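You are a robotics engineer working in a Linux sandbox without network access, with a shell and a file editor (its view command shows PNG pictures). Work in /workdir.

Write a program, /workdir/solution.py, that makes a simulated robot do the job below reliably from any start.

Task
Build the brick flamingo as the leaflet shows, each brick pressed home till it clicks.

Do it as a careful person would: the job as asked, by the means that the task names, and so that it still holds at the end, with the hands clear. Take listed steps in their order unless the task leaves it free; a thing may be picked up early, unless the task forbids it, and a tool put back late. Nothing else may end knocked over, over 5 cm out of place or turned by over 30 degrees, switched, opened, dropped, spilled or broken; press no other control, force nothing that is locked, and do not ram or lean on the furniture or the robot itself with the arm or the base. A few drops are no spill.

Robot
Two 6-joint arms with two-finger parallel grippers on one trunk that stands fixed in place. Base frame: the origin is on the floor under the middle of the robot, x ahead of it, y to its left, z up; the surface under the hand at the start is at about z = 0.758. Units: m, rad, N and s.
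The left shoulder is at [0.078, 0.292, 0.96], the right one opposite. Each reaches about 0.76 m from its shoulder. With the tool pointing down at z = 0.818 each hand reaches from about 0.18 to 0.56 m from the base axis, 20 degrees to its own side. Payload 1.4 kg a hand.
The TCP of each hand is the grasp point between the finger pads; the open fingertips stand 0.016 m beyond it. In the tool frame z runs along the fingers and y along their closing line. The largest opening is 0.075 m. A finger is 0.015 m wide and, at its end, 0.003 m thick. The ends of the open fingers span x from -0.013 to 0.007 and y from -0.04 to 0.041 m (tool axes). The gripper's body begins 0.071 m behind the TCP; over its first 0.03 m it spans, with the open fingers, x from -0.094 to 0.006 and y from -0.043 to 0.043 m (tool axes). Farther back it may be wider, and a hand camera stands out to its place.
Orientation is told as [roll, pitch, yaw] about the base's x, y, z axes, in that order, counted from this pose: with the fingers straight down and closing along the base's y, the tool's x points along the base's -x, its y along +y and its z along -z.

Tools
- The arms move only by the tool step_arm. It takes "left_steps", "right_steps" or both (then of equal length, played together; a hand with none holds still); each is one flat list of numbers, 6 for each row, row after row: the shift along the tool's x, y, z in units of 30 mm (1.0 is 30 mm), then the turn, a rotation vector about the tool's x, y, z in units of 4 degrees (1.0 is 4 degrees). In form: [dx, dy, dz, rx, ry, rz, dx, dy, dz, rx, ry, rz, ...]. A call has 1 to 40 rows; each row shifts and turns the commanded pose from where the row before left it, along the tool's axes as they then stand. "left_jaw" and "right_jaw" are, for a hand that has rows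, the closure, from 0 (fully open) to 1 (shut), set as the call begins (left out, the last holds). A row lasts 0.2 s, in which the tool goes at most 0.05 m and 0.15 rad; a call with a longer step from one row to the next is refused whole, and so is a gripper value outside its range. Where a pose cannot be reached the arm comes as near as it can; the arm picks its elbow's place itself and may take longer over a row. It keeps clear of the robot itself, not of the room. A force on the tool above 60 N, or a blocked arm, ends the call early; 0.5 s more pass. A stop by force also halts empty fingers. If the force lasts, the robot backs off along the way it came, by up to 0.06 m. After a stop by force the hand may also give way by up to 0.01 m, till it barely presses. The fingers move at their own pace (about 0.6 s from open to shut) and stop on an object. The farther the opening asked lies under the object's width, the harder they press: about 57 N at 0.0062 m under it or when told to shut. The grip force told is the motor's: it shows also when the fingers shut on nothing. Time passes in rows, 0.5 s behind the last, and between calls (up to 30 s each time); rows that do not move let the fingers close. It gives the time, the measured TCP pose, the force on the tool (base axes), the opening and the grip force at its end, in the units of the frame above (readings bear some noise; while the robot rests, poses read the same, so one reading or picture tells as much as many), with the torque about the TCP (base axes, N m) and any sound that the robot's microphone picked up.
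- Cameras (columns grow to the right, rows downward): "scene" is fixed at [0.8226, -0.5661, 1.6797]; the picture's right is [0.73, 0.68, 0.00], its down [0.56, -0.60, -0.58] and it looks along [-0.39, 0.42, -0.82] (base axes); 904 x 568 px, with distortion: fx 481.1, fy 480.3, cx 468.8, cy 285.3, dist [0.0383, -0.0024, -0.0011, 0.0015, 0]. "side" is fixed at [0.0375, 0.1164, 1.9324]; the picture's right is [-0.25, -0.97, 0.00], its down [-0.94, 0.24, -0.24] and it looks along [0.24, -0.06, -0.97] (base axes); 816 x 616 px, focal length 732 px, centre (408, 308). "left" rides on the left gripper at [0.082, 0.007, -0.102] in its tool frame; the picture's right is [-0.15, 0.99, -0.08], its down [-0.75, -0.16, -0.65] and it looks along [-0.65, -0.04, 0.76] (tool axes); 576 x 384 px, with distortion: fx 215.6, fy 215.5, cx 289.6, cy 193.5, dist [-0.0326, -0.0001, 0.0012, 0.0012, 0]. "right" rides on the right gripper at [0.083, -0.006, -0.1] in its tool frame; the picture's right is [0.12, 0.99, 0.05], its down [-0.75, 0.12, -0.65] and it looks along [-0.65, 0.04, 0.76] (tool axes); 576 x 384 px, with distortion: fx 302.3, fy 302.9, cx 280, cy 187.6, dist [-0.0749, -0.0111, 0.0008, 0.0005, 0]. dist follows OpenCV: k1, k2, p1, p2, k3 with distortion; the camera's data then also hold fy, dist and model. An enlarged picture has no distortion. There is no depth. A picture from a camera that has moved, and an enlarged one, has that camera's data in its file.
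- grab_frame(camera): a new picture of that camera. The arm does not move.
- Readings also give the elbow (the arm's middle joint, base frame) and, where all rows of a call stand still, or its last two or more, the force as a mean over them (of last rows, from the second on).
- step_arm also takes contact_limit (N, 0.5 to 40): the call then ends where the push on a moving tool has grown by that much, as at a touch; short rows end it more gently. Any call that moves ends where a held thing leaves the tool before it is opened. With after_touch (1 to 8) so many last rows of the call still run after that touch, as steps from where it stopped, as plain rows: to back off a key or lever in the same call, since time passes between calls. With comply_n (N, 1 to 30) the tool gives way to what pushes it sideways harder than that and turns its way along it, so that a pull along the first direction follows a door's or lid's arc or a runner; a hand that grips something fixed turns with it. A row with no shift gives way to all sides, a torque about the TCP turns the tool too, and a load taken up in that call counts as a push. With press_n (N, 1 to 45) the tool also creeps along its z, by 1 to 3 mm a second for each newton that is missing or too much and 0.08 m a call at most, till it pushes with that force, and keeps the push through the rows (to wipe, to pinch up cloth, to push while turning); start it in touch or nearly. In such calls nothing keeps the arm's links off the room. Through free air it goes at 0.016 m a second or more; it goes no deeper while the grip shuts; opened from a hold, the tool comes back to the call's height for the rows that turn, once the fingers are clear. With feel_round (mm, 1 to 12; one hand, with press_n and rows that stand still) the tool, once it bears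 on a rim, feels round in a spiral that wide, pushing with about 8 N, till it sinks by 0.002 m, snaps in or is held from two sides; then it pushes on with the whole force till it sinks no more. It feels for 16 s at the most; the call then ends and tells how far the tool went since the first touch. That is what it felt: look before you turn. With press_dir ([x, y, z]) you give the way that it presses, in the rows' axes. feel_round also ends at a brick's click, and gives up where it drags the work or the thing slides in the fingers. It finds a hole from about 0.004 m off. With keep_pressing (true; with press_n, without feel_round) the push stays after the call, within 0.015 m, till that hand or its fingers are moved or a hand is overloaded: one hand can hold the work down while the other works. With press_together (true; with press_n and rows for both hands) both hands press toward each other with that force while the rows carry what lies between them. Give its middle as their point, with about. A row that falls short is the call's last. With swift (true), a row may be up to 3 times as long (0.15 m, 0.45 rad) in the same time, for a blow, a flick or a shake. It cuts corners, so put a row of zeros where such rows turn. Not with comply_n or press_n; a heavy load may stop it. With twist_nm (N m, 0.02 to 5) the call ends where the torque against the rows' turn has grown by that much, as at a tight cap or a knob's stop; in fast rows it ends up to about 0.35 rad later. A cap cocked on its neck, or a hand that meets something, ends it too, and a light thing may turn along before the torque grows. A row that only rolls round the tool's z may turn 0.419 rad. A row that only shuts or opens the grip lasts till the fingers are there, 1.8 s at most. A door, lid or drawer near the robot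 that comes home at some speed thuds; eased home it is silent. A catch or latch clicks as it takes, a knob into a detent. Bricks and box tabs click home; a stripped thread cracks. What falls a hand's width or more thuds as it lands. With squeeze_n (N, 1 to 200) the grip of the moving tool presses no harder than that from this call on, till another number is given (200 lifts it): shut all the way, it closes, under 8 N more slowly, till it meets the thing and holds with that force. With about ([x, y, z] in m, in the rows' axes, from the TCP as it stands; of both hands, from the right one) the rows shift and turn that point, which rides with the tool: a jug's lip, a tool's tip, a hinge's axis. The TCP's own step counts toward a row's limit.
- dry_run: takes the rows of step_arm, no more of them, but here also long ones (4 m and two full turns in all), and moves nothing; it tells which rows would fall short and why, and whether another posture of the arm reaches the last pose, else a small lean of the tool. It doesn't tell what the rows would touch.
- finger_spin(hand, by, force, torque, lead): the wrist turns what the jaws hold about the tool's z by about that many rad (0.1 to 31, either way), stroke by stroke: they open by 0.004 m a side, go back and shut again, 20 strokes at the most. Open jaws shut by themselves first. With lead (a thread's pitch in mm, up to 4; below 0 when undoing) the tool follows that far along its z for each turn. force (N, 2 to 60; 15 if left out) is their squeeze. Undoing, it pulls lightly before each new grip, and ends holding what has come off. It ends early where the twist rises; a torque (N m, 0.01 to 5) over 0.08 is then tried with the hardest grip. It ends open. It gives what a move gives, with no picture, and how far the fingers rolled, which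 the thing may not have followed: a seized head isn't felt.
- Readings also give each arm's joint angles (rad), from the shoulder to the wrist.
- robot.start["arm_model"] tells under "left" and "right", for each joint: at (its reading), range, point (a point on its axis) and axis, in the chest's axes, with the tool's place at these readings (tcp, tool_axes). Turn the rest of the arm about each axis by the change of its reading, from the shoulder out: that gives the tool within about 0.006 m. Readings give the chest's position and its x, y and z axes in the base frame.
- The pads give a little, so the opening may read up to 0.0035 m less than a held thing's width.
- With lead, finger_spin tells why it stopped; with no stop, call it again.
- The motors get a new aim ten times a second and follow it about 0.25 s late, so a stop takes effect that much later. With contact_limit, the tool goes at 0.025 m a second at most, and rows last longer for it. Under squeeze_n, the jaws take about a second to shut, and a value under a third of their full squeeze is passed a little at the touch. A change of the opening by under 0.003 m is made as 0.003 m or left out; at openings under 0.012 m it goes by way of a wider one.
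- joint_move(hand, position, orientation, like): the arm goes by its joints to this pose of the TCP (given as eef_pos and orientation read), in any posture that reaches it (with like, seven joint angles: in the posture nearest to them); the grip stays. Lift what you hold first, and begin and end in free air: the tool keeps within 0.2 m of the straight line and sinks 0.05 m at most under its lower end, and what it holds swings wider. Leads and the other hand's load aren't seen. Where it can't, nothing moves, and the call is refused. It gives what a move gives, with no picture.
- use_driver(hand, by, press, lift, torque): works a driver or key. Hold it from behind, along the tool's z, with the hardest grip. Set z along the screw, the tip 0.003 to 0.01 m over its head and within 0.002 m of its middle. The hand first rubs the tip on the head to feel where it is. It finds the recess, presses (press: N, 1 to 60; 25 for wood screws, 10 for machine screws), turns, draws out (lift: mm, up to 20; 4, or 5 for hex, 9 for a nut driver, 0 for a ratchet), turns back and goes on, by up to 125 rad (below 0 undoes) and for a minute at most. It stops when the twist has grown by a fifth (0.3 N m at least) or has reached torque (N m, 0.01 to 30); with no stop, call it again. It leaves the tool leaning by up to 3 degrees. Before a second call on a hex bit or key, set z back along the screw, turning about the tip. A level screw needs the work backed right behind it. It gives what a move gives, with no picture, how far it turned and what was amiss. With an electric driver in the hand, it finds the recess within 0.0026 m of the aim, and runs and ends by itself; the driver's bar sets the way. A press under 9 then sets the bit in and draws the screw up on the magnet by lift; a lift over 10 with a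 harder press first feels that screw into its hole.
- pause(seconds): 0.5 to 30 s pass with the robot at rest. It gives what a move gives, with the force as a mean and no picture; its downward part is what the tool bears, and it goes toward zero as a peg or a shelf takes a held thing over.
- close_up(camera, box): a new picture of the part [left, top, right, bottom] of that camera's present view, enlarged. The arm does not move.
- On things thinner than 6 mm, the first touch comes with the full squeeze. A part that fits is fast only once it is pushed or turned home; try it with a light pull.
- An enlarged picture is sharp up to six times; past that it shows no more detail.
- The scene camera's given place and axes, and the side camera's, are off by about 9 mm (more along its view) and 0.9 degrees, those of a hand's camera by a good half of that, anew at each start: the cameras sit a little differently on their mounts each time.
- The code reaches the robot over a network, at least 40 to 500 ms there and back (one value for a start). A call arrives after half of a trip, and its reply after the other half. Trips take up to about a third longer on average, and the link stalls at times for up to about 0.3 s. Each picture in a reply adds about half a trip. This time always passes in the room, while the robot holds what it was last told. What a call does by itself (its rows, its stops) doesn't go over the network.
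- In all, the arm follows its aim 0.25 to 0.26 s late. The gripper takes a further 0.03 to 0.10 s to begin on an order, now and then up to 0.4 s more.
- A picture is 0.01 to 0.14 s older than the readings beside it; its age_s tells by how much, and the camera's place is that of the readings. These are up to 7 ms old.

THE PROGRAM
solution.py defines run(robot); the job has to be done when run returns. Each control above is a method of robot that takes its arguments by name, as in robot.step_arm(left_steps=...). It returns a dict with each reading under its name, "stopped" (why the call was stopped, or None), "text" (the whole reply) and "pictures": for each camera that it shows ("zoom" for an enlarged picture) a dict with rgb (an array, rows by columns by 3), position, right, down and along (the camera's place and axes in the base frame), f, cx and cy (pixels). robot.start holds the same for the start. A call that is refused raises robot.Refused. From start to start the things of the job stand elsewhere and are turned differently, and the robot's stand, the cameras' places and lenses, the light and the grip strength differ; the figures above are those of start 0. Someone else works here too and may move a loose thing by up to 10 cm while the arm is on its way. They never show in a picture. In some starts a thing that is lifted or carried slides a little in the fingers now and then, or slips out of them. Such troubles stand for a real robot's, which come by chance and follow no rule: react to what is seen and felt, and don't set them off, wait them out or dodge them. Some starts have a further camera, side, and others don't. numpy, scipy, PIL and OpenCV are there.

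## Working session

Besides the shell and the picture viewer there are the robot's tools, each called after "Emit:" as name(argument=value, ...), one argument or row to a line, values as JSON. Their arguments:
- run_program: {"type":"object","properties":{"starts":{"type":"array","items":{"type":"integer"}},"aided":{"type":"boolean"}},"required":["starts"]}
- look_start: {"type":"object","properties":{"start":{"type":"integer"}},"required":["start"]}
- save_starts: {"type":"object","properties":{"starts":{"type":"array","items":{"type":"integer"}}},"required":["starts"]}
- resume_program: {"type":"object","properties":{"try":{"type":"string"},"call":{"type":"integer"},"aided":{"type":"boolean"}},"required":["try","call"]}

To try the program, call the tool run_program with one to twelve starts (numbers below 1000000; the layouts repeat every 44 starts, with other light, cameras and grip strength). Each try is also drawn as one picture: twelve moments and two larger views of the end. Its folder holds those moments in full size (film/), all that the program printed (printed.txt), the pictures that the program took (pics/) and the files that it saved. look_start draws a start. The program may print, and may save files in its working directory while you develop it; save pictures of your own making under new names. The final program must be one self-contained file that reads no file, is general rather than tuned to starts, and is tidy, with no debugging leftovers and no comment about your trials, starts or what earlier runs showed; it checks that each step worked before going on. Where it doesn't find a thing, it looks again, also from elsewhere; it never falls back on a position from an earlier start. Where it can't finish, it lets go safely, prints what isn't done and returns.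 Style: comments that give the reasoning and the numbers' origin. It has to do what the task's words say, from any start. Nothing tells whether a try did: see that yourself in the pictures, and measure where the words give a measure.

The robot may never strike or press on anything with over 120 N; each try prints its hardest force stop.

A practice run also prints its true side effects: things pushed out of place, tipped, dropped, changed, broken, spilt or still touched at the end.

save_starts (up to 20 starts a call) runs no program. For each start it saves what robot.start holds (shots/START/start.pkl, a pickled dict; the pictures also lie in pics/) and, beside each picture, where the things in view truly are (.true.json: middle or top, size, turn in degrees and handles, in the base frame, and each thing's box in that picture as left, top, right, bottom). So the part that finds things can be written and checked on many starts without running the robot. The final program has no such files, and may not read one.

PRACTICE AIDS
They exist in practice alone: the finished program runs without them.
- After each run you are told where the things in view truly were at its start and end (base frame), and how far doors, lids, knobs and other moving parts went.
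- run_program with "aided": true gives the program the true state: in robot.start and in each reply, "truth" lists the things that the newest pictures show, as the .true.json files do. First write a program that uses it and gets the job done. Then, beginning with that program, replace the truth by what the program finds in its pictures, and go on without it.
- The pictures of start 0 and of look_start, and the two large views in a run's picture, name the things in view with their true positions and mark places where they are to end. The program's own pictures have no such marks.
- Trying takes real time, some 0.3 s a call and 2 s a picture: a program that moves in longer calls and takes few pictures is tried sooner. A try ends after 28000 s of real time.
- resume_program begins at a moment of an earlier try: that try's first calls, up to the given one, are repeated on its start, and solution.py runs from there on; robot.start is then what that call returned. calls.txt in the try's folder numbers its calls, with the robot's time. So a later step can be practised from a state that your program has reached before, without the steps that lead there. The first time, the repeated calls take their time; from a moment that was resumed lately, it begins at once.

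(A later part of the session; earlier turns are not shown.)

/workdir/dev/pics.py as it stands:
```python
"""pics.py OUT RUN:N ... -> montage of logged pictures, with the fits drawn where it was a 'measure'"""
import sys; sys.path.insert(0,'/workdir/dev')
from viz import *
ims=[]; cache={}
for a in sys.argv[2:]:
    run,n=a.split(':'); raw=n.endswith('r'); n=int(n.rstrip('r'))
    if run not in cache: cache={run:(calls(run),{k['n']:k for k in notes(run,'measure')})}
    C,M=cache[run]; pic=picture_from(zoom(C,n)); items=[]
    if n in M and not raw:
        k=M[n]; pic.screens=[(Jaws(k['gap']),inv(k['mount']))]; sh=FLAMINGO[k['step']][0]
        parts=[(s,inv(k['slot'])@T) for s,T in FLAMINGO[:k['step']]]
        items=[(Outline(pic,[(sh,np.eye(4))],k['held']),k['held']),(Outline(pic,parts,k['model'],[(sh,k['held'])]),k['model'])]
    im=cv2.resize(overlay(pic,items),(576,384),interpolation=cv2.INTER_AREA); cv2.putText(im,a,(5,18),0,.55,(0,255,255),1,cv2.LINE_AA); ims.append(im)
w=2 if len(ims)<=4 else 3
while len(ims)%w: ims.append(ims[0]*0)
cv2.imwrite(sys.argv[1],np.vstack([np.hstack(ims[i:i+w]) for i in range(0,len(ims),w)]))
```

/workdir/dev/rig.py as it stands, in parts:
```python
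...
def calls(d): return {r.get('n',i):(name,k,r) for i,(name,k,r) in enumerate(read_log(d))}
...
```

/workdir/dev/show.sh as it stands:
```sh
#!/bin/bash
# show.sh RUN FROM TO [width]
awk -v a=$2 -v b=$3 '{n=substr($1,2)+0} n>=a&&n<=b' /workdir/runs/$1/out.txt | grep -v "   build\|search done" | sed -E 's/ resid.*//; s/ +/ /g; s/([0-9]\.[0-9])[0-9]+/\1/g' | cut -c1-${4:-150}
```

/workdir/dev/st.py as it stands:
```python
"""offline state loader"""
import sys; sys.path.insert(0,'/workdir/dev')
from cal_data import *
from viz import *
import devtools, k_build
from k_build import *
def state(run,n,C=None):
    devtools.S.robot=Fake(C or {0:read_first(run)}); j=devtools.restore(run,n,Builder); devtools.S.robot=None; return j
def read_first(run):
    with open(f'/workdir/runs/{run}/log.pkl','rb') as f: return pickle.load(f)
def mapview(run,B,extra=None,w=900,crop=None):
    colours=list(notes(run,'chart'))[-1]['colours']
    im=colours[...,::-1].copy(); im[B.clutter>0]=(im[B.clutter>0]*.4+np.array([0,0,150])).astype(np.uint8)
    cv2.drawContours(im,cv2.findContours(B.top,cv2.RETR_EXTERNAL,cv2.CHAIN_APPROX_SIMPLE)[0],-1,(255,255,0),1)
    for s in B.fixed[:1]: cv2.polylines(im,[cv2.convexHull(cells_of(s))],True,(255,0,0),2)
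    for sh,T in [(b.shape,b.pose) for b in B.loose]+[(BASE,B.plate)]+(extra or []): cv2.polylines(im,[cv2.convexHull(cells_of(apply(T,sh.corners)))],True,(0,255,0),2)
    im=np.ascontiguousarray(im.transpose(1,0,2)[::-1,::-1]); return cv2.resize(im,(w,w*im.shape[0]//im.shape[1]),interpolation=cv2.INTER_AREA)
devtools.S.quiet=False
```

```bash
cd /workdir && dev/show.sh 044_start170 641 680 200; echo; dev/show.sh 044_start176 301 340 200; echo;  dev/show.sh 044_start181 452 470 200; dev/show.sh 044_start180 271 297 200
```

```text
#641 left [0.7 -0.1 -0.1 -0.0 -0.3 0.0]
#641 BUILT 13
#641 -- state, built 13 t 1394 cpu 93.8
#641 plan (6.8)
#641 pick left black slope [247 276 754] lean [10] twist 0 pad [-3.0 0.0 13] [0.0 0.3 0.8 -1.0 -0.0 0.5]
#643 again black slope 0.5 True [-2.6 -1.9 1.9] 1.1 ((black slope 122)) 122
#645 down 0.9 [-0.0 -1.4 0.3] [-0.8 1.5 -0.1]
#648 settled [-1.0 -0.2 -0.2]
#649 gently 31.5 [-0.5 0.1 -0.5]
#652 hold 0.9 [0.7 -0.0 0.6 0.4 0.9 -0.3] 30.8
#652 deliver [inf] 6
#652 put left black slope [330 -24 758] -60
#654 hold 0.9 [-0.0 -0.0 -0.1 -0.2 -0.2 0.3] 30.8
#655 landed [1.4 0.3 0.4 -0.0 -0.2 0.0]
#659 left brick 0.8 [-0.3 0.5 1.2 -0.3 0.4 -0.0]
#659 -- state, built 13 t 1422 cpu 95.8
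#659 plan (2.1)
#659 pick right black slope [331 -24 759] lean [10] twist 0 pad [-3.0 0.0 13] [0.6 0.6 0.2 -0.9 0.1 -1.6]
#661 tight path 36
#663 again black slope 0.5 True [-0.8 2.6 -2.0] 0.6 ((black slope 115)) 116
#665 down 0.8 [1.6 1.2 -0.7] [4.7 3.7 11]
#669 INTERRUPTED the right arm stopped: stopped in row 2 (right hand): the arm was blocked (forearm on something outside); the commanded pose is now the measured one
#671 -- state, built 13 t 1441 cpu 96.4
#671 plan (5.4)
#671 pick right black slope [332 -20 756] lean [10] twist 0 pad [-3.0 0.0 18] [0.8 0.6 0.1 -0.8 0.1 1.2]
#672 tight path 65.9
#674 again black slope 0.2 False [1.1 0.4 0.2] 1.3 () -25.3
#674 INTERRUPTED the black slope is no longer there
#676 -- state, built 13 t 1448 cpu 96.9
#678 new black slope [348 -13 757] -59.3 0
#678 plan (8.4)
#678 pick right black slope [348 -13 757] lean [10] twist 0 pad [-3.0 0.0 18] [0.8 0.7 0.0 -0.8 0.1 1.2]
#680 again black slope 0.7 True [-0.7 0.1 -0.3] 0.8 () 98.2

#301 left [0.7 -0.2 0.1 -0.1 -0.0 -0.0]
#301 BUILT 5
#301 -- state, built 5 t 561 cpu 47.3
#301 plan (6.2)
#301 pick left pink 2x6 brick [486 238 761] lean [0.0] twist 0 pad [0.0 0.0 20] [-0.0 0.8 -0.1 -0.7 0.0 1.5]
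#305 again pink 2x6 brick 0.8 True [-0.5 -1.9 0.2] 0.4 () 300
#307 down 0.8 [-0.2 -1.1 -0.0] [-0.4 0.3 1.8]
#308 settled [-0.3 0.7 0.2]
#309 gently 31.3 [0.1 0.9 0.4]
#312 hold 0.8 [-0.1 0.1 -0.6 0.3 -0.2 -0.2] 30.7
#312 deliver [inf inf] 4.9
#312 put left pink 2x6 brick [270 -96 758] -60
#314 hold 0.8 [-0.1 -0.0 0.3 -0.2 0.2 0.0] 30.7
#315 landed [-0.6 -0.5 2.1 -0.0 -0.1 -0.1]
#319 left brick 0.8 [0.0 -0.6 0.1 -0.3 -0.1 -0.0]
#319 -- state, built 5 t 592 cpu 49.5
#319 plan (0.9)
#319 pick right pink 2x6 brick [268 -96 761] lean [0.0] twist 0 pad [-8.0 0.0 13] [0.6 0.3 0.7 -1.0 -0.0 -1.7]
#323 again pink 2x6 brick 0.0 False [4.8 -36 10] 5.6 ((pink 2x3 brick 90.6)) -134
#323 new pink 2x3 brick [310 -91 757] -70.6 0
#323 INTERRUPTED the pink 2x6 brick is no longer there
#325 -- state, built 5 t 602 cpu 50.4
#332 rival pink 2x3 brick 0.4 False [0.6 -1.2 0.1] 0.2 ((pink 2x6 brick 259) (pink round brick 93.7)) 98.7
#332 new pink 2x6 brick [319 -115 758] -70.9 0
#332 plan (0.9)
#332 pick right pink 2x6 brick [319 -115 758] lean [0.0] twist 0 pad [8.0 -0.0 13] [0.7 0.4 0.5 -1.0 -0.0 1.1]
#334 again pink 2x6 brick 0.8 True [-2.7 1.0 -0.0] 0.4 () 275
#336 down 0.8 [1.1 0.6 -0.4] [-2.7 -2.5 2.1]
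#339 settled [-0.4 -0.4 -0.6]
#340 gently 31.6 [-0.6 -1.0 -0.6]

#453 measure 0.8 0.8 off [0.4 1.3 12 -0.0 -0.1 -0.3] slip [-0.0 0.0 0.0] place [-0.6 0.0 -0.3 -0.0] F 1.5
#453 hover 0 miss 3.7 [2.1 2.9 4.2 0.6 -1.1 -0.4]
#455 measure 0.8 0.8 off [-0.7 -0.3 6.7 -0.1 0.4 0.1] slip [-0.0 0.0 0.0] place [-0.0 0.1 -0.0 0.0] F 1.1
#455 hover 1 miss 0.5 [-0.3 0.2 4.2 0.0 0.2 0.1]
#456 landed
#457 measure 0.8 0.8 off [0.2 -0.0 3.3 0.1 0.0 0.0] slip [0.0 -0.0 0.0] place [-0.2 0.2 0.1 0.1] F 1.4
#458 press 12 click
#459 measure 0.8 0.8 off [0.2 -0.0 0.2 0.0 -0.0 -0.0] slip [0.0 -0.0 -0.0] place [-0.0 0.2 -0.1 -0.1] F 2.7
#461 HEARD pop, pop
#463 left [0.9 -2.3 1.2 2.1 0.0 0.0]
#463 BUILT 9
#463 -- state, built 9 t 940 cpu 71.1
#463 plan (3.7)
#463 pick right red slope [366 -101 758] lean [20] twist 0 pad [-3.0 0.0 15] [0.5 0.5 0.4 -1.2 -0.2 -0.8]
#467 again red slope 0.1 False [9.9 16 0.4] 3.7 () -54.6
#467 INTERRUPTED the red slope is no longer there
#469 -- state, built 9 t 948 cpu 71.7
#271 left [0.8 0.4 0.5 0.0 -0.0 0.0]
#271 BUILT 4
#271 -- state, built 4 t 504 cpu 43.9
#271 plan (inf)
#271 rake left orange round brick [732 477 756] [-30 0.0 0.0] [0.4 1.3 -0.8 -1.4 -0.4 1.2]
#273 again orange round brick 0.7 True [-0.1 -1.3 0.8] 0.2 ((orange round brick 108)) 108
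#275 down 0.8 [-0.7 -0.8 0.6] [0.3 0.5 2.9]
#279 settled [-0.3 -1.1 -0.3]
#280 hooked [2.0 4.9 1.2]
#285 left brick 0.8 [-0.5 -3.2 -2.2 -1.7 0.6 0.2]
#287 again orange round brick 0.8 True [4.1 1.4 -1.1] 0.4 ((orange round brick 113)) 113
#287 -- state, built 4 t 532 cpu 45.7
#287 plan (8.4)
#287 pick left orange round brick [706 476 757] lean [45] twist 0 pad [0.0 0.0 17] [0.2 1.2 -0.7 -1.2 0.0 0.0]
#287 tight path 98.7
#289 again orange round brick 0.7 True [-0.8 2.8 1.3] 0.6 () 82.1
#291 down 0.8 [-0.0 -0.0 -1.8] [-0.3 0.8 6.3]
#292 settled [0.6 -1.0 0.0]
#293 gently 31.1 [2.4 0.1 5.0]
#296 hold 0.8 [-0.4 -1.9 -3.3 0.0 -0.1 -1.2] 30.5
#296 deliver [inf inf inf inf] 6.1
#296 put left orange round brick [498 456 756] -60
```

```bash
cd /workdir && cat src/h_plan.py
```

```text
from g_bench import *


# ----------------------------------------------------------------------------
# Choosing grips, places to put a brick down, paths and viewpoints
# ----------------------------------------------------------------------------

PAD = np.array([-2, 0, 8]) * MM       # middle of the part of a pad that lies on a brick
FINGER_ROOM = 7 * MM                  # the open fingers stand this far off a brick's sides
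RAKE_GAP = 40 * MM                    # from this opening on, the gripper's racks are drawn in
STUD_GAP = 13 * MM                    # at this one the fingertips stand on two neighbouring studs
LIFT = 32 * MM                        # clears a neighbouring brick and its studs
HOVER = 8 * MM                        # a brick this far over its place is just clear of the studs
EASY_REACH = 0.44                     # from an arm's axis; beyond it the hand begins to lean
# Choices are weighed in one measure, in which an extra putting down and picking up costs:
REGRIP = 2.5


class Grips:
    """Ways to hold one kind of brick, as tool frames in the brick's frame."""

    def __init__(self, shape, frames, width=None):
        self.shape, self.frames = shape, np.asarray(frames)
        across = np.abs(self.frames[:, :2, 1])
        square = np.linalg.norm(across, axis=1) if shape.form == "round" else across.max(1)
        self.skew = np.arccos(np.minimum(square, 1)).round(3)          # between the pads and the sides
        # A pad is about 30 mm long at a brick's top.
        self.width = (2 * shape.half[across.argmax(1)] + 30 * MM * np.tan(self.skew)).round(3)
        if width:                                                      # the fingers don't take it by its sides
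            self.width[:], self.skew[:] = width, 0
        self.lean = np.arccos(np.clip(-self.frames[:, 2, 2], -1, 1))
        self.pad = apply(self.frames, [PAD])[:, 0]

    def askew(self, twist, cant):
        """The same grips, turned about the upright and tipped toward one finger."""
        return Grips(self.shape, [shift(*pad) @ spin(EZ, twist) @ spin(np.cross(T[:3, 1], EZ), cant) @ shift(*-pad) @ T
                                  for T, pad in zip(self.frames, self.pad)])


def tip_height(T):
    """The height of the fingers' lowest corner at a tool pose."""
    return apply(T, np.array(Finger.OUTLINE[2:5]) * MM)[:, 2].min()


def leaning_hand(lean, tip):
    """The tool leaning toward its camera, with its pads over the origin and its tips at this height."""
    T = spin(EY, -lean) @ FINGERS_DOWN @ shift(*-PAD)
    return shift(z=tip - tip_height(T)) @ T


def all_grips(shape):
    """The hand leans to reach far out or high up, or to keep clear of something."""
    headings = {"round": range(0, 360, 15), "slope": (0, 180), "box": (0, 90, 180, 270)}[shape.form]
    # Any lower, a fingertip would jam between the green plate and the next studs.
    tips = {GREEN_PLATE: (3,), PINK_PLATE: (1.5,)}.get(shape, (5, 8.5, 12))
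    hands = [leaning_hand(lean * DEG, tip * MM) for lean in (-38, -30, -20, -10, 0, 10, 20, 30, 38, 45, 51)
             for tip in tips]
    middle = shift(x=-3 * MM * (shape.form == "slope"))
    frames = []
    for heading in headings:
        length, width = shape.half[::-1] if heading % 180 else shape.half
        if 2 * width < WIDEST - 8 * MM:
            frames += [middle @ spin(EZ, heading * DEG) @ shift(x=along * MM) @ hand for hand in hands
                       for along in (-32, -16, -8, 0, 8, 16, 32) if not along or abs(along * MM) < length - 14 * MM]
    return Grips(shape, frames)


GRIPS = {shape: all_grips(shape) for shape in SHAPES[1:]}
# Where the hand can't get square to a brick, it comes askew and rights the brick as it shuts.
SKEWS = np.array([(0, 0), (0, -15), (0, 15), (-14, 0), (14, 0), (-28, 0), (28, 0)]) * DEG
SKEWED = {shape: [grips.askew(*skew) for skew in SKEWS[:1 if shape.form == "round" else None]]
          for shape, grips in GRIPS.items()}


def like_turns(shape):
    """The turns of a brick that make no difference to gripping it."""
    return spin(EZ, np.arange(0, 360, 15) * DEG) if shape.form == "round" else shape.turns


def at_best_turn(shape, costs):
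    """For each of a brick's grips, the least cost among those that differ from it by such a turn."""
    count = len(like_turns(shape))
    return np.tile(np.reshape(costs, (len(costs), count, -1)).min(1), count)


def strain(arm, poses, least):
    """A cost that grows toward the end of the arm's reach, for working at these
    poses and lifting off them."""
    ease = np.minimum(arm.ease(poses), arm.ease(shift(z=LIFT) @ poses) + least / 2)
    near = least / np.maximum(ease, least / 2)
    return np.where(near < 1.8, 0.03 / least * near + 0.15 * near ** 4, np.inf)


def sweep(width):
    """The openings that the fingers go through to take something, with room for the arm's error."""
    return width - 2 * MM, width + 2 * FINGER_ROOM + 3 * MM


def cluttered(bench, points):
    """A cost for points of the hand that dip into clutter; a limited one, as that may be mere paint."""
    depth = (bench.table + CLUTTER_HEIGHT - points[..., 2]) * read_map(bench.clutter, points)
    return np.clip(depth.max(-1) / (1.5 * MM), 0, 7)


def crowding(arm, grips, poses, cost, relief, bench=None):
    """The cost, raised steeply where the hand comes near something; with a bench, for its clutter too."""
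    # Beside a thin plate the fingertips have to go down between the studs.
    margin = 4.5 * MM if grips.shape.height == BRICK_HEIGHT else -2.5 * MM
    for width in np.unique(grips.width):
        chosen = np.isfinite(cost) & (grips.width == width)
        placed = apply(poses[chosen], arm.hull(*sweep(width)))
        lack = np.maximum(margin + read_map(relief, placed) - placed[..., 2], 9 * MM * near_trunk(placed)).max(-1)
        cost[chosen] += np.where(lack < 8 * MM, (lack / (1.7 * MM)) ** 2, np.inf)
        if bench:            # fingers that come askew can't feel a rim in time, and would turn the tray by it
            cost[chosen] += cluttered(bench, placed) * (1 + grips.skew[chosen] / (12 * DEG))
    return cost


def doubt(arm, shape, poses, bench):
    """A cost for a hand whose camera is dazzled, above all by a white brick; and for tool poses like
    those tried in vain: with the camera on the same side, or the fingers at the same places."""
    return arm.glare * (20 if shape.colour == "white" else 4) + sum(
        3 * bell((poses - tried)[..., :3, 3], 30 * MM)
        * (bell((poses - tried)[..., :3, 0], 0.4) + bell(np.cross(poses[..., :3, 1], tried[:3, 1]), 0.4))
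        for tried in bench.tried)


def taking_cost(arm, grips, T, relief, bench):
    """For each grip, the cost of picking a brick up at T, or of putting it down there."""
    poses = shift(z=max(bench.table - T[2, 3], 0)) @ T @ grips.frames
    cost = strain(arm, poses, 0.02) + (grips.lean / (35 * DEG)) ** 2 + doubt(arm, grips.shape, poses, bench)
    cost += np.linalg.norm(grips.pad[:, :2], axis=1) / (60 * MM) + grips.pad[:, 2] / (25 * MM)
    return crowding(arm, grips, poses, cost, relief, bench)


def approach_height(T):
    """A hand that leans toward its camera has to be higher for that to look down on the brick."""
    return 50 * MM + 60 * MM * np.maximum(-T[..., 2, 0], 0)


def picking_cost(arms, brick, relief, bench):
    """The cost of picking a brick up with each skew, arm and grip; it is higher
    where the camera can't see the brick."""
    costs = []
    for grips, arm in itertools.product(SKEWED[brick.shape], arms):
        poses = brick.pose @ grips.frames
        eyes = (poses @ arm.mount)[:, :3, 3] + np.outer(approach_height(poses), EZ)
        costs.append(taking_cost(arm, grips, brick.pose, relief, bench) + 5.5 * np.sqrt(grips.skew / (14 * DEG))
                     + 5 * hidden(relief, eyes, brick.pose[:3, 3]))
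    return np.reshape(costs, (-1, len(arms), len(costs[0])))


def seat_of(step):
    """The middle of the studs that carry this step's brick, on the plate."""
    shape, slot = FLAMINGO[step]
    studs = np.vstack([apply(T, np.insert(part.studs.centres, 2, part.height, 1)) for part, T in FLAMINGO[:step]])
    return studs[(np.abs(apply(inv(slot), studs)) < np.r_[shape.half, MM]).all(1)].mean(0)


def fitting_cost(arm, grips, step, bench, relief):
    """For each of the brick's like turns and each grip, the cost of pressing it
    on: best with an upright hand right over the studs."""
    shape, slot = FLAMINGO[step]
    slots = slot @ shape.turns
    poses = (bench.plate @ slots)[:, None] @ grips.frames
    off = np.linalg.norm((apply(slots, grips.pad) - seat_of(step))[..., :2], axis=-1)
    cost = 4 * strain(arm, poses, 0.08) + (grips.lean / (16 * DEG)) ** 2 + (off / (8 * MM)) ** 2
    cost += doubt(arm, shape, poses, bench)
    cost[:, (grips.lean > 35 * DEG) | (grips.skew > 5 * DEG)] = np.inf
    # Past the brick, the camera has to see the model close under it.
    corners = np.vstack([apply(T, part.corners) for part, T in FLAMINGO[:step]])
    for way, index in np.argwhere(np.isfinite(cost)):
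        below = apply(inv(slots[way]), corners)
        seen = ~shape.body.hides(below - HOVER * EZ, (grips.frames[index] @ arm.mount)[:3, 3])
        cost[way, index] += (min(below[seen, 2].max(initial=-60 * MM), 0) / (25 * MM)) ** 2
    return crowding(arm, grips, poses, cost, relief)


def free_spots(bench, shape, room, most=28):
    """Frames at which a brick could be put down, spread over the table, and a
    cost for each that grows as things stand nearer."""
    places = lattice(np.arange(0.15, 0.62, 0.012), np.arange(-0.6, 0.6, 0.012), [bench.table])
    # Near the middle both arms reach, so those places come first.
    worth = np.minimum(read_map(room, places), shape.reach + 30 * MM) - 0.06 * np.abs(places[:, 1])
    worth -= 0.03 * places[:, 0]
    chosen = []
    for place in places[np.argsort(-worth)]:
        if len(chosen) < most and read_map(room, place) > shape.half.min() + 10 * MM \
                and all(norm(place - other) > 0.035 + 0.15 * abs(place[1]) for other in chosen):
            chosen.append(place)
    yaws = [0] if shape.form == "round" else np.arange(0, 360 / shape.symmetry, 30) * DEG
    spots = np.array([shift(*place) @ spin(EZ, yaw) for place in chosen for yaw in yaws]).reshape(-1, 4, 4)
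    gap = read_map(room, apply(spots, shape.sole)).min(-1)
    return spots[gap > 10 * MM], 15 * MM / gap[gap > 10 * MM]


class Route:
    """The cheapest ways to get a brick onto the model. Where no single grip of
    one arm suits both ends, the brick is put down and taken anew on the way."""

    def __init__(self, bench, arms, brick):
        self.bench, self.arms, self.brick = bench, arms, brick
        self.renew()

    def renew(self):
        self.relief, self.spots = self.bench.relief(without=[self.brick]), None

    def plan_stops(self):
        """For each free spot, the cost of going on from there with one or two grips."""
        bench, grips = self.bench, GRIPS[self.brick.shape]
        self.spots, tight = free_spots(bench, grips.shape, bench.free_room(self.relief))
        handling = np.stack([self.handling(arm, grips, self.relief) for arm in self.arms], 1)
        finish = np.array([self.fitting(arm, grips).min(0) for arm in self.arms])
        for _ in range(2):
            self.onward = REGRIP + tight + (handling + finish).min((1, 2))
            stopping = (handling + self.onward[:, None, None]).min(0, initial=np.inf)
            finish = np.minimum(finish, at_best_turn(grips.shape, stopping))

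    def handling(self, arm, grips, relief):
        costs = [taking_cost(arm, grips, spot, relief, self.bench) for spot in self.spots]
        return np.reshape(costs, (-1, len(grips.frames)))

    def fitting(self, arm, grips):
        shallow = np.maximum(grips.pad[:, 2] - BRICK_HEIGHT - 2 * MM, 0)      # held by its very top
        return fitting_cost(arm, grips, len(self.bench.built), self.bench, self.relief) + (shallow / (0.7 * MM)) ** 2

    def stopping(self, arm, grips):
        """For each spot and grip, the cost of putting the brick down there and going on."""
        if self.spots is None:
            self.plan_stops()
        return self.handling(arm, grips, self.relief) + self.onward[:, None]

    def plan(self):
        """Choose the arm and the grip to pick the brick up with; gives the whole way's cost."""
        grips, taking = GRIPS[self.brick.shape], picking_cost(self.arms, self.brick, self.relief, self.bench)
        finish = np.array([self.fitting(arm, grips).min(0) for arm in self.arms])
        if (taking + finish).min() >= taking.min() + finish.min() + REGRIP + 1.5:
            stopping = [self.stopping(arm, grips).min(0, initial=np.inf) for arm in self.arms]
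            finish = np.minimum(finish, at_best_turn(grips.shape, stopping))
        skew, which, index = cheapest(taking + finish)
        self.arm, self.square, self.grip = self.arms[which], grips.frames[index], SKEWED[grips.shape][skew].frames[index]
        return (taking + finish).min()


class Clearing(Route):
    """The ways to move a brick to where it can still be reached later, when the
    table will look like the future relief."""

    def __init__(self, bench, arms, brick, future):
        super().__init__(bench, arms, brick)
        self.future = future

    def fitting(self, arm, grips):
        return np.full((1, len(grips.frames)), np.inf)

    def plan_stops(self):
        grips, relief = GRIPS[self.brick.shape], np.maximum(self.relief, self.future)
        self.spots, tight = free_spots(self.bench, grips.shape, self.bench.free_room(relief))
        self.onward = 2 * tight + np.hstack([self.handling(arm, grips, relief) for arm in self.arms]).min(1)


def walled_in(bench, arms):
    """Clearings for the bricks that will be hard to get at once the model has grown."""
    for brick in list(bench.loose):
        last_use = max(step for step, (shape, _) in enumerate(FLAMINGO) if shape is brick.shape)
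        if norm((brick.pose - bench.plate)[:3, 3]) < 0.25 and last_use > len(bench.built):
            now, later = (bench.relief([brick], parts=parts) for parts in (bench.built, FLAMINGO[:last_use]))
            if picking_cost(arms, brick, later, bench).min() > picking_cost(arms, brick, now, bench).min() + REGRIP + 2:
                yield Clearing(bench, arms, brick, later)


def best_slide(bench, arms, urgency):
    """The shift that brings the plate within easy reach, if one is worth the
    trouble, and clearings for the bricks that lie in its way."""
    moves = lattice(np.arange(-16, 3) * 0.01, np.arange(-15, 16) * 0.01, [0])
    length, way = np.linalg.norm(moves, axis=1), np.linspace(0, moves, 9)[1:]
    far = np.min([np.linalg.norm((bench.plate[:3, 3] + moves - arm.kin.base)[:, :2], axis=1) for arm in arms], axis=0)
    cost = urgency * (np.maximum(far - EASY_REACH, 0) / 0.026) ** 3 + 3 * REGRIP * (length > 0) + 20 * length
    swept = way[:, :, None] + apply(bench.plate, BASE.sole)
    standing = distance_map((bench.clutter > 0) | (bench.relief(bench.loose, parts=[]) > bench.table + MM))
    cost += 600 * length * (read_map(standing, swept) < 4 * MM).any(2).mean(0)
    cost += (read_map(distance_map(bench.top), swept[-1]).max(1) / (8 * MM)) ** 2
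    blocking = {}
    for brick in bench.loose:
        beyond = np.abs(apply(inv(bench.plate), apply(brick.pose, brick.shape.corners) - way[:, :, None]))[..., :2] - BASE.half
        gap = beyond.max(3).min(2)
        blocking[brick] = (length > 0) & ((gap.min(0) < 4 * MM) | (gap[-1] < 14 * MM))
    best = (cost + 1.5 * REGRIP * sum(blocking.values())).argmin()
    trace("   slide plan", far[length == 0][0], moves[best] / MM, far[best], cost[best], sum(b[best] for b in blocking.values())) if far[length == 0][0] > 0.48 else 0  # DEV
    future = bench.relief(bench.loose, parts=FLAMINGO, plate=shift(*moves[best]) @ bench.plate, margin=10 * MM)
    return moves[best], [Clearing(bench, arms, brick, future) for brick in blocking if blocking[brick][best]]


def rakes(shape):
    """Ways to hook one fingertip between a brick's studs. Tipped toward that
    finger, the hand can lean more, and so reach farther, than for a grip."""
    hook = shift(*shape.studs.centres.mean(0), shape.height + MM)
    frames = [hook @ spin(EZ, heading * DEG) @ spin(EX, side * cant * DEG) @ FINGERS_DOWN
              @ shift(0, side * (RAKE_GAP / 2 + 3 * MM), -16 * MM)
              for heading in range(0, 360, 10) for side in (1, -1) for cant in (20, 35, 50, 58, 64, 69)]
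    return Grips(shape, frames, RAKE_GAP - 2 * FINGER_ROOM)


def best_rake(bench, arms, brick):
    """The arm, the hook and the shift with which to draw a brick to where it is
    easier to grip; None if that isn't worth the trouble."""
    relief = bench.relief([brick])

    def trouble(T):
        misses = sum(norm((tried - T)[:3, 3]) < 45 * MM for tried in bench.tried)
        return picking_cost(arms, Brick(brick.shape, T), relief, bench).min() + 3 * misses

    best, hooks = (trouble(brick.pose) - 3 * REGRIP, None), rakes(brick.shape)
    costs = np.array([taking_cost(arm, hooks, brick.pose, relief, bench) for arm in arms])
    which, index = cheapest(costs)
    arm, hook, room = arms[which], hooks.frames[index], bench.free_room(relief)
    for heading in spin(EZ, np.arange(0, 360, 15) * DEG):
        way = np.array([shift(*length * heading[:3, 0]) @ brick.pose for length in np.arange(1, 14) * 0.01])
        along = Grips(brick.shape, inv(brick.pose) @ way @ hook, hooks.width[0])
        cost = np.maximum.accumulate(np.maximum(taking_cost(arm, along, brick.pose, relief, bench), costs.min()))
        # The brick may graze things, but not shove one along by more than 3 cm.
        soles = apply(way, lattice(*[np.linspace(-half, half, 5) for half in brick.shape.half - 7 * MM], [0]))
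        cost += 3 * np.cumsum(read_map(room, soles).min(1) == 0)
        cost[3:][np.cumsum(read_map(bench.clutter, soles).any(1))[:-3] > 0] = np.inf
        # Drawn by its top, a brick tips over unless its sole reaches well ahead of the studs.
        ahead = brick.shape.studs.centres.mean(0) + 14 * MM * (inv(brick.pose) @ heading)[:2, 0]
        cost += 30 * (np.abs(ahead) > brick.shape.half).any()
        for T, so_far in zip(way[2::3], cost[2::3]):
            if so_far < best[0]:
                best = min(best, (so_far + trouble(T), (arm, hook, (T - brick.pose)[:3, 3])), key=lambda option: option[0])
    return best[1]


def plate_grips():
    """The plate is too wide for the jaws, so the fingertips pinch three rows of its studs."""
    frames = [shift(*stud) @ spin(EZ, heading * DEG) @ leaning_hand(lean * DEG, PLATE_HEIGHT)
              for heading in (0, 90, 180, 270) for lean in (0, 12, 24, 35, 44) for stud in BASE.studs.centres
              if (np.abs(stud) < BASE.half - PITCH)[0 if heading % 180 else 1]]
    return Grips(BASE, frames, 2 * (PITCH + STUD_RADIUS))


def stud_touches(shape, along):
    """Ways to hold the fingertips 3 mm over the pair of studs that far along a brick."""
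    frames = [shift(along) @ spin(EZ, heading * DEG) @ shift(aside * MM) @ leaning_hand(lean * DEG, shape.studs.top + 3 * MM)
              for heading in range(0, 360, 180 if len(shape.studs.centres) == 2 else 90)
              for lean in range(-30, 31, 10) for aside in (0, 3, 6)]
    return Grips(shape, frames, STUD_GAP)


def best_path(bench, arm, goal, gap):
    """Joint angles to go through for the tool to get to goal. Paths stay low
    and over the table, so that a brick that slips out neither tumbles nor is lost."""
    points, tight, wide = arm.bulk(gap), bench.relief(), bench.relief(margin=18 * MM)
    ends, limits = (arm.pose, goal), arm.kin.limits.T + arm.offsets + [[0.04], [-0.04]]
    limits[0, 2] = 20 * DEG - arm.kin.fore_angle

    def bypass(T, height, inward):
        move = -inward * unit((T[:3, 3] - arm.kin.base) * [1, 1, 0]) + max(height - T[2, 3], 0) * EZ
        q = arm.kin.inverse(shift(*move) @ T)
        return np.clip(q, *limits) if move.any() else q

    best = np.inf, None
    for detour in sorted(lattice([0, 0.03, 0.07, 0.12, 0.17, 0.22], *[[0, 0.06, 0.14]] * 2), key=sum):
        if 6 * detour.sum() > best[0]:
            break
        height = min(T[2, 3] for T in ends) + detour[0]
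        path = [arm.joints, *(bypass(T, height, inward) for T, inward in zip(ends, detour[1:])), arm.kin.inverse(goal)]
        poses = arm.kin.forward(np.vstack([np.linspace(a, b, int(np.abs(b - a) @ [20, 20, 20, 10, 10, 5]) + 2)[1:]
                                           for a, b in zip(path, path[1:])]))
        cost = 6 * detour.sum() + 30 * np.sum(clearance(tight, poses, points) < 3 * MM)
        cost += np.sum(np.clip(1 - clearance(wide, poses, points) / (18 * MM), 0, 1))
        cost += 30 * np.sum(near_trunk(apply(poses, points)).max(1) ** 2)
        if arm.held:
            cost += 0.1 * np.sum(read_map(bench.top, poses[:, :3, 3]) == 0)
        best = min(best, (cost, path), key=lambda option: option[0])
    if best[0] > 20: trace("   tight path", best[0])  # DEV
    return [b for a, b in zip(best[1], best[1][1:]) if np.abs(b - a).max() > 1e-6]


# Camera frames (in the tool's axes) round a target: bearing, elevation, distance, twist.
VIEW_PLAN = lattice(np.arange(-60, 61, 30) * DEG, np.array([38, 50, 62, 75, 88, 100]) * DEG,
                    [0.21, 0.27, 0.34, 0.42, 0.5, 0.6], np.array([-60, 0, 60]) * DEG)
VIEWS = np.array([spin(EZ, bearing) @ spin(EY, elevation - np.pi / 2) @ shift(z=distance) @ spin(EZ, twist)
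                  @ spin(EY, CLEAR_VIEW) @ FINGERS_DOWN for bearing, elevation, distance, twist in VIEW_PLAN])


def viewpoints(bench, arm, target, distance):
    """Tool poses from which the hand's camera sees the target, best first: from
    about that distance, steeply, and without a long way to go."""
    outward = target - arm.kin.base
    poses = shift(*target) @ spin(EZ, np.arctan2(outward[1], outward[0])) @ VIEWS @ shift(*-arm.mount[:3, 3])
    _, elevation, far, twist = VIEW_PLAN.T
    cost = (np.log(far / distance) / 0.35) ** 2 + ((elevation - 70 * DEG) / (22 * DEG)) ** 2 + np.abs(twist) / 2
    cost += np.abs(arm.kin.inverse(poses) - arm.joints).sum(1) / 4
    points = arm.bulk(WIDEST)
    usable = (arm.ease(poses) > 0.06) & (clearance(bench.relief(margin=20 * MM), poses, points) > 25 * MM)
    usable &= ~near_trunk(apply(poses, points)).any(1)
    cost += 5 * hidden(bench.relief(), (poses @ arm.mount)[:, :3, 3], target)
    # Taller things, which aren't mapped, stand toward the table's ends.
    _, y, z = np.moveaxis(apply(poses, points), -1, 0)
    cost += (np.minimum(np.abs(y) - 0.45, bench.table + 0.26 - z).max(1).clip(0) / (25 * MM)) ** 2
    return poses[usable][np.argsort(cost[usable])]


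def unlike(arm, poses, count):
    """The first of the poses, and then those whose postures differ the most."""
    postures, chosen = arm.kin.inverse(poses), [0]
    while len(chosen) < min(count, len(poses)):
        chosen.append(np.linalg.norm(postures[:, None] - postures[chosen], axis=2).min(1).argmax())
    return poses[chosen[:len(poses)]]
```

```bash
cd /workdir && ls runs/044_start170/film; sed -n '660,676p' runs/044_start170/calls.txt; ls runs/044_start170/pics | tail -400 | grep -E "^(66|67)" | paste -sd' '; python3 - <<'E'
import sys; sys.path.insert(0,'/workdir/dev')
from st import *
C=calls('044_start170')
for n in range(660,673):
    r=C[n][2]
    if C[n][0]!='close_up': print(n,C[n][0],np.round(r['right_eef_pos'],3),np.round(r['right_orientation'],2),r['right_wrist_force'],r['right_elbow'],r['right_joint angles'],r['stopped'], list(r.get('pictures',{})))
E
python3 dev/pics.py /tmp/a.png 044_start170:663 044_start170:665 044_start170:674 044_start170:678
```

```text
00_0s.png
01_55s.png
02_96s.png
03_154s.png
04_223s.png
05_345s.png
06_479s.png
07_704s.png
08_827s.png
09_1036s.png
10_1216s.png
11_1435s.png
660 1205.6 s step_arm
661 1206.5 s joint_move
662 1211.1 s step_arm
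663 1211.3 s close_up
664 1213.6 s step_arm
665 1213.8 s close_up
666 1214.9 s step_arm
667 1216.0 s step_arm
668 1217.1 s step_arm
669 1218.8 s step_arm
670 1219.9 s step_arm
671 1221.4 s step_arm
672 1222.5 s joint_move
673 1229.3 s step_arm
674 1229.5 s close_up
675 1230.9 s step_arm
676 1232.4 s step_arm
661_zoom.json 661_zoom.png 663_zoom.json 663_zoom.png 665_zoom.json 665_zoom.png 667_zoom.json 667_zoom.png 670_zoom.json 670_zoom.png 672_zoom.json 672_zoom.png 674_zoom.json 674_zoom.png 676_zoom.json 676_zoom.png 678_zoom.json 678_zoom.png
660 step_arm [ 0.24 -0.45  1.03] [-0.   -0.15 -0.7 ] [0.9, -0.1, 0.3] [0.0579, -0.298, 1.223] [-0.703, -0.086, 0.0, 1.703, 1.372, 1.571, -0.007] None []
661 joint_move [ 0.24 -0.45  1.03] [-0.   -0.15 -0.7 ] [0.3, -0.1, -0.1] [0.0579, -0.298, 1.223] [-0.703, -0.086, 0.0, 1.703, 1.372, 1.571, -0.007] None []
662 step_arm [ 0.33 -0.02  0.83] [-0.    0.17 -1.03] [-4.9, -4.2, 0.1] [0.1839, -0.2099, 1.1879] [0.628, 0.532, 0.0, 1.794, 0.805, 1.401, 1.663] None []
664 step_arm [ 0.33 -0.01  0.79] [ 0.04  0.17 -1.02] [-0.1, -0.8, 2.8] [0.2019, -0.1959, 1.173] [0.634, 0.634, 0.0, 1.833, 0.625, 1.403, 1.663] None []
666 step_arm [ 0.34 -0.01  0.79] [ 0.05  0.17 -1.02] [-3.1, -1.4, 4.5] [0.2051, -0.195, 1.171] [0.628, 0.646, 0.0, 1.819, 0.609, 1.403, 1.663] None []
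667 step_arm [ 0.34 -0.01  0.79] [ 0.05  0.18 -1.02] [-0.2, -0.4, 5.5] [0.2039, -0.194, 1.1709] [0.634, 0.648, 0.0, 1.82, 0.606, 1.401, 1.663] None []
668 step_arm [ 0.34 -0.01  0.79] [ 0.06  0.17 -1.02] [-1.1, 0.1, 7.7] [0.2049, -0.1941, 1.17] [0.63, 0.649, 0.0, 1.824, 0.597, 1.405, 1.663] None []
669 step_arm [ 0.34 -0.    0.79] [ 0.08  0.18 -1.02] [-0.4, 0.5, 0.9] [0.2041, -0.1941, 1.1709] [0.632, 0.646, 0.0, 1.822, 0.576, 1.403, 1.665] stopped in row 2 (right hand): the arm was blocked (forearm on something outside); the commanded pose is now the measured one []
670 step_arm [ 0.34 -0.    0.79] [ 0.08  0.18 -1.02] [0.6, 0.2, -0.2] [0.2041, -0.1941, 1.1709] [0.632, 0.646, 0.0, 1.822, 0.583, 1.403, 1.665] None []
671 step_arm [ 0.34 -0.01  0.82] [ 0.05  0.17 -1.02] [-0.6, -1.2, -2.1] [0.1939, -0.2019, 1.1799] [0.632, 0.585, 0.0, 1.784, 0.709, 1.403, 1.665] None []
672 joint_move [ 0.34 -0.01  0.82] [ 0.05  0.17 -1.03] [0.5, 0.2, 0.5] [0.1939, -0.2019, 1.1799] [0.63, 0.586, 0.0, 1.785, 0.707, 1.403, 1.665] None []
```

View /workdir/runs/044_start170/film.png

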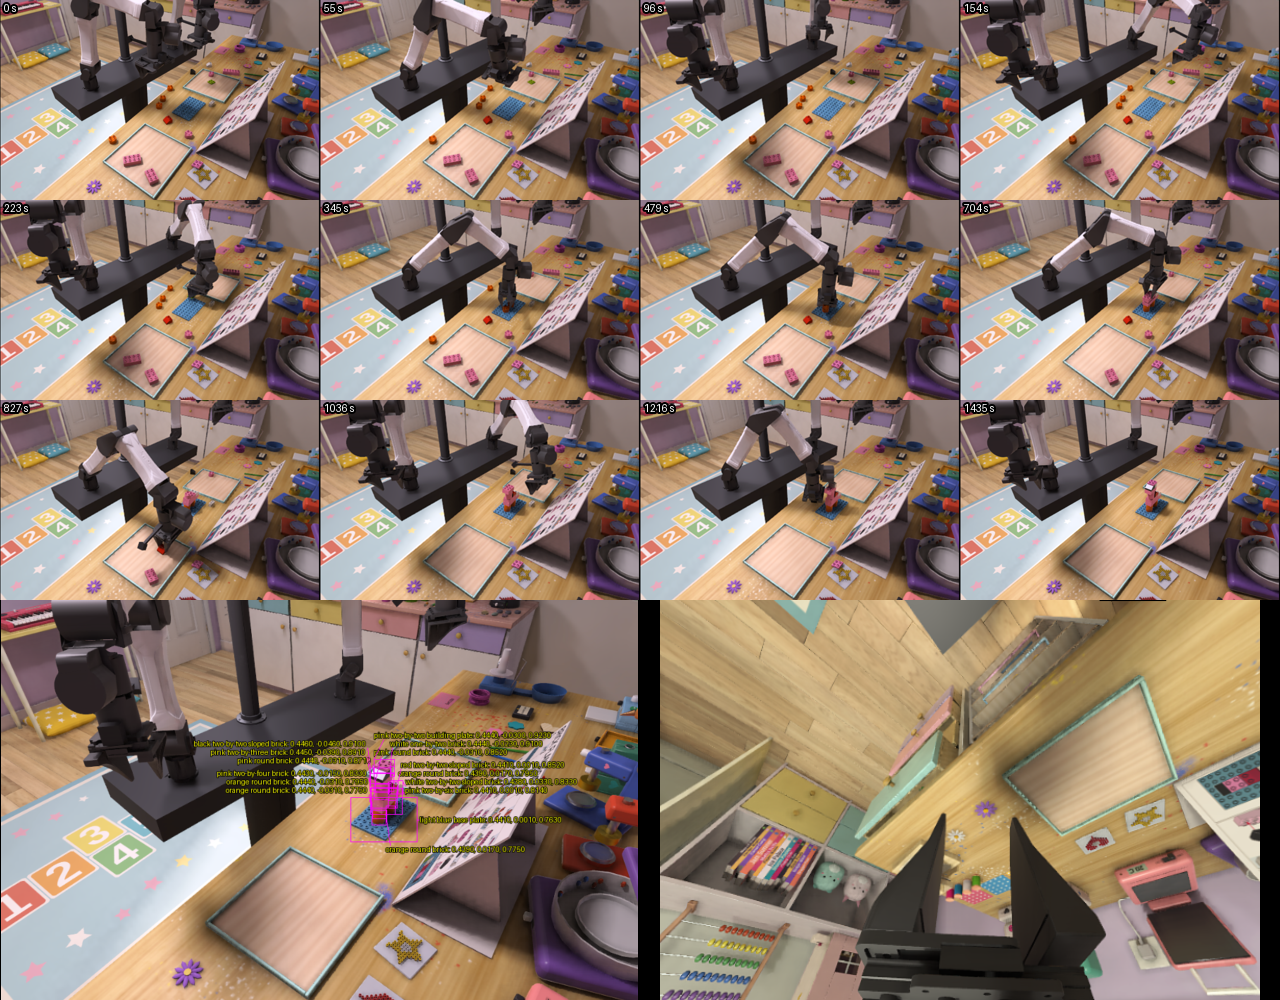

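```bash
cd /workdir && python3 - <<'E'
import cv2,numpy as np
a=cv2.imread('runs/044_start170/film/10_1216s.png'); print(a.shape)
h,w=a.shape[:2]
b=cv2.resize(a[:int(h*.7),int(w*.35):int(w*.8)],None,fx=2.2,fy=2.2,interpolation=cv2.INTER_CUBIC)
c=cv2.imread('/tmp/a.png'); b=cv2.resize(b,(b.shape[1]*768//b.shape[0],768))
cv2.imwrite('/tmp/b.png',np.hstack([np.clip(b*1.5,0,255).astype(np.uint8),c]))
E
```

```text
(400, 640, 3)
```

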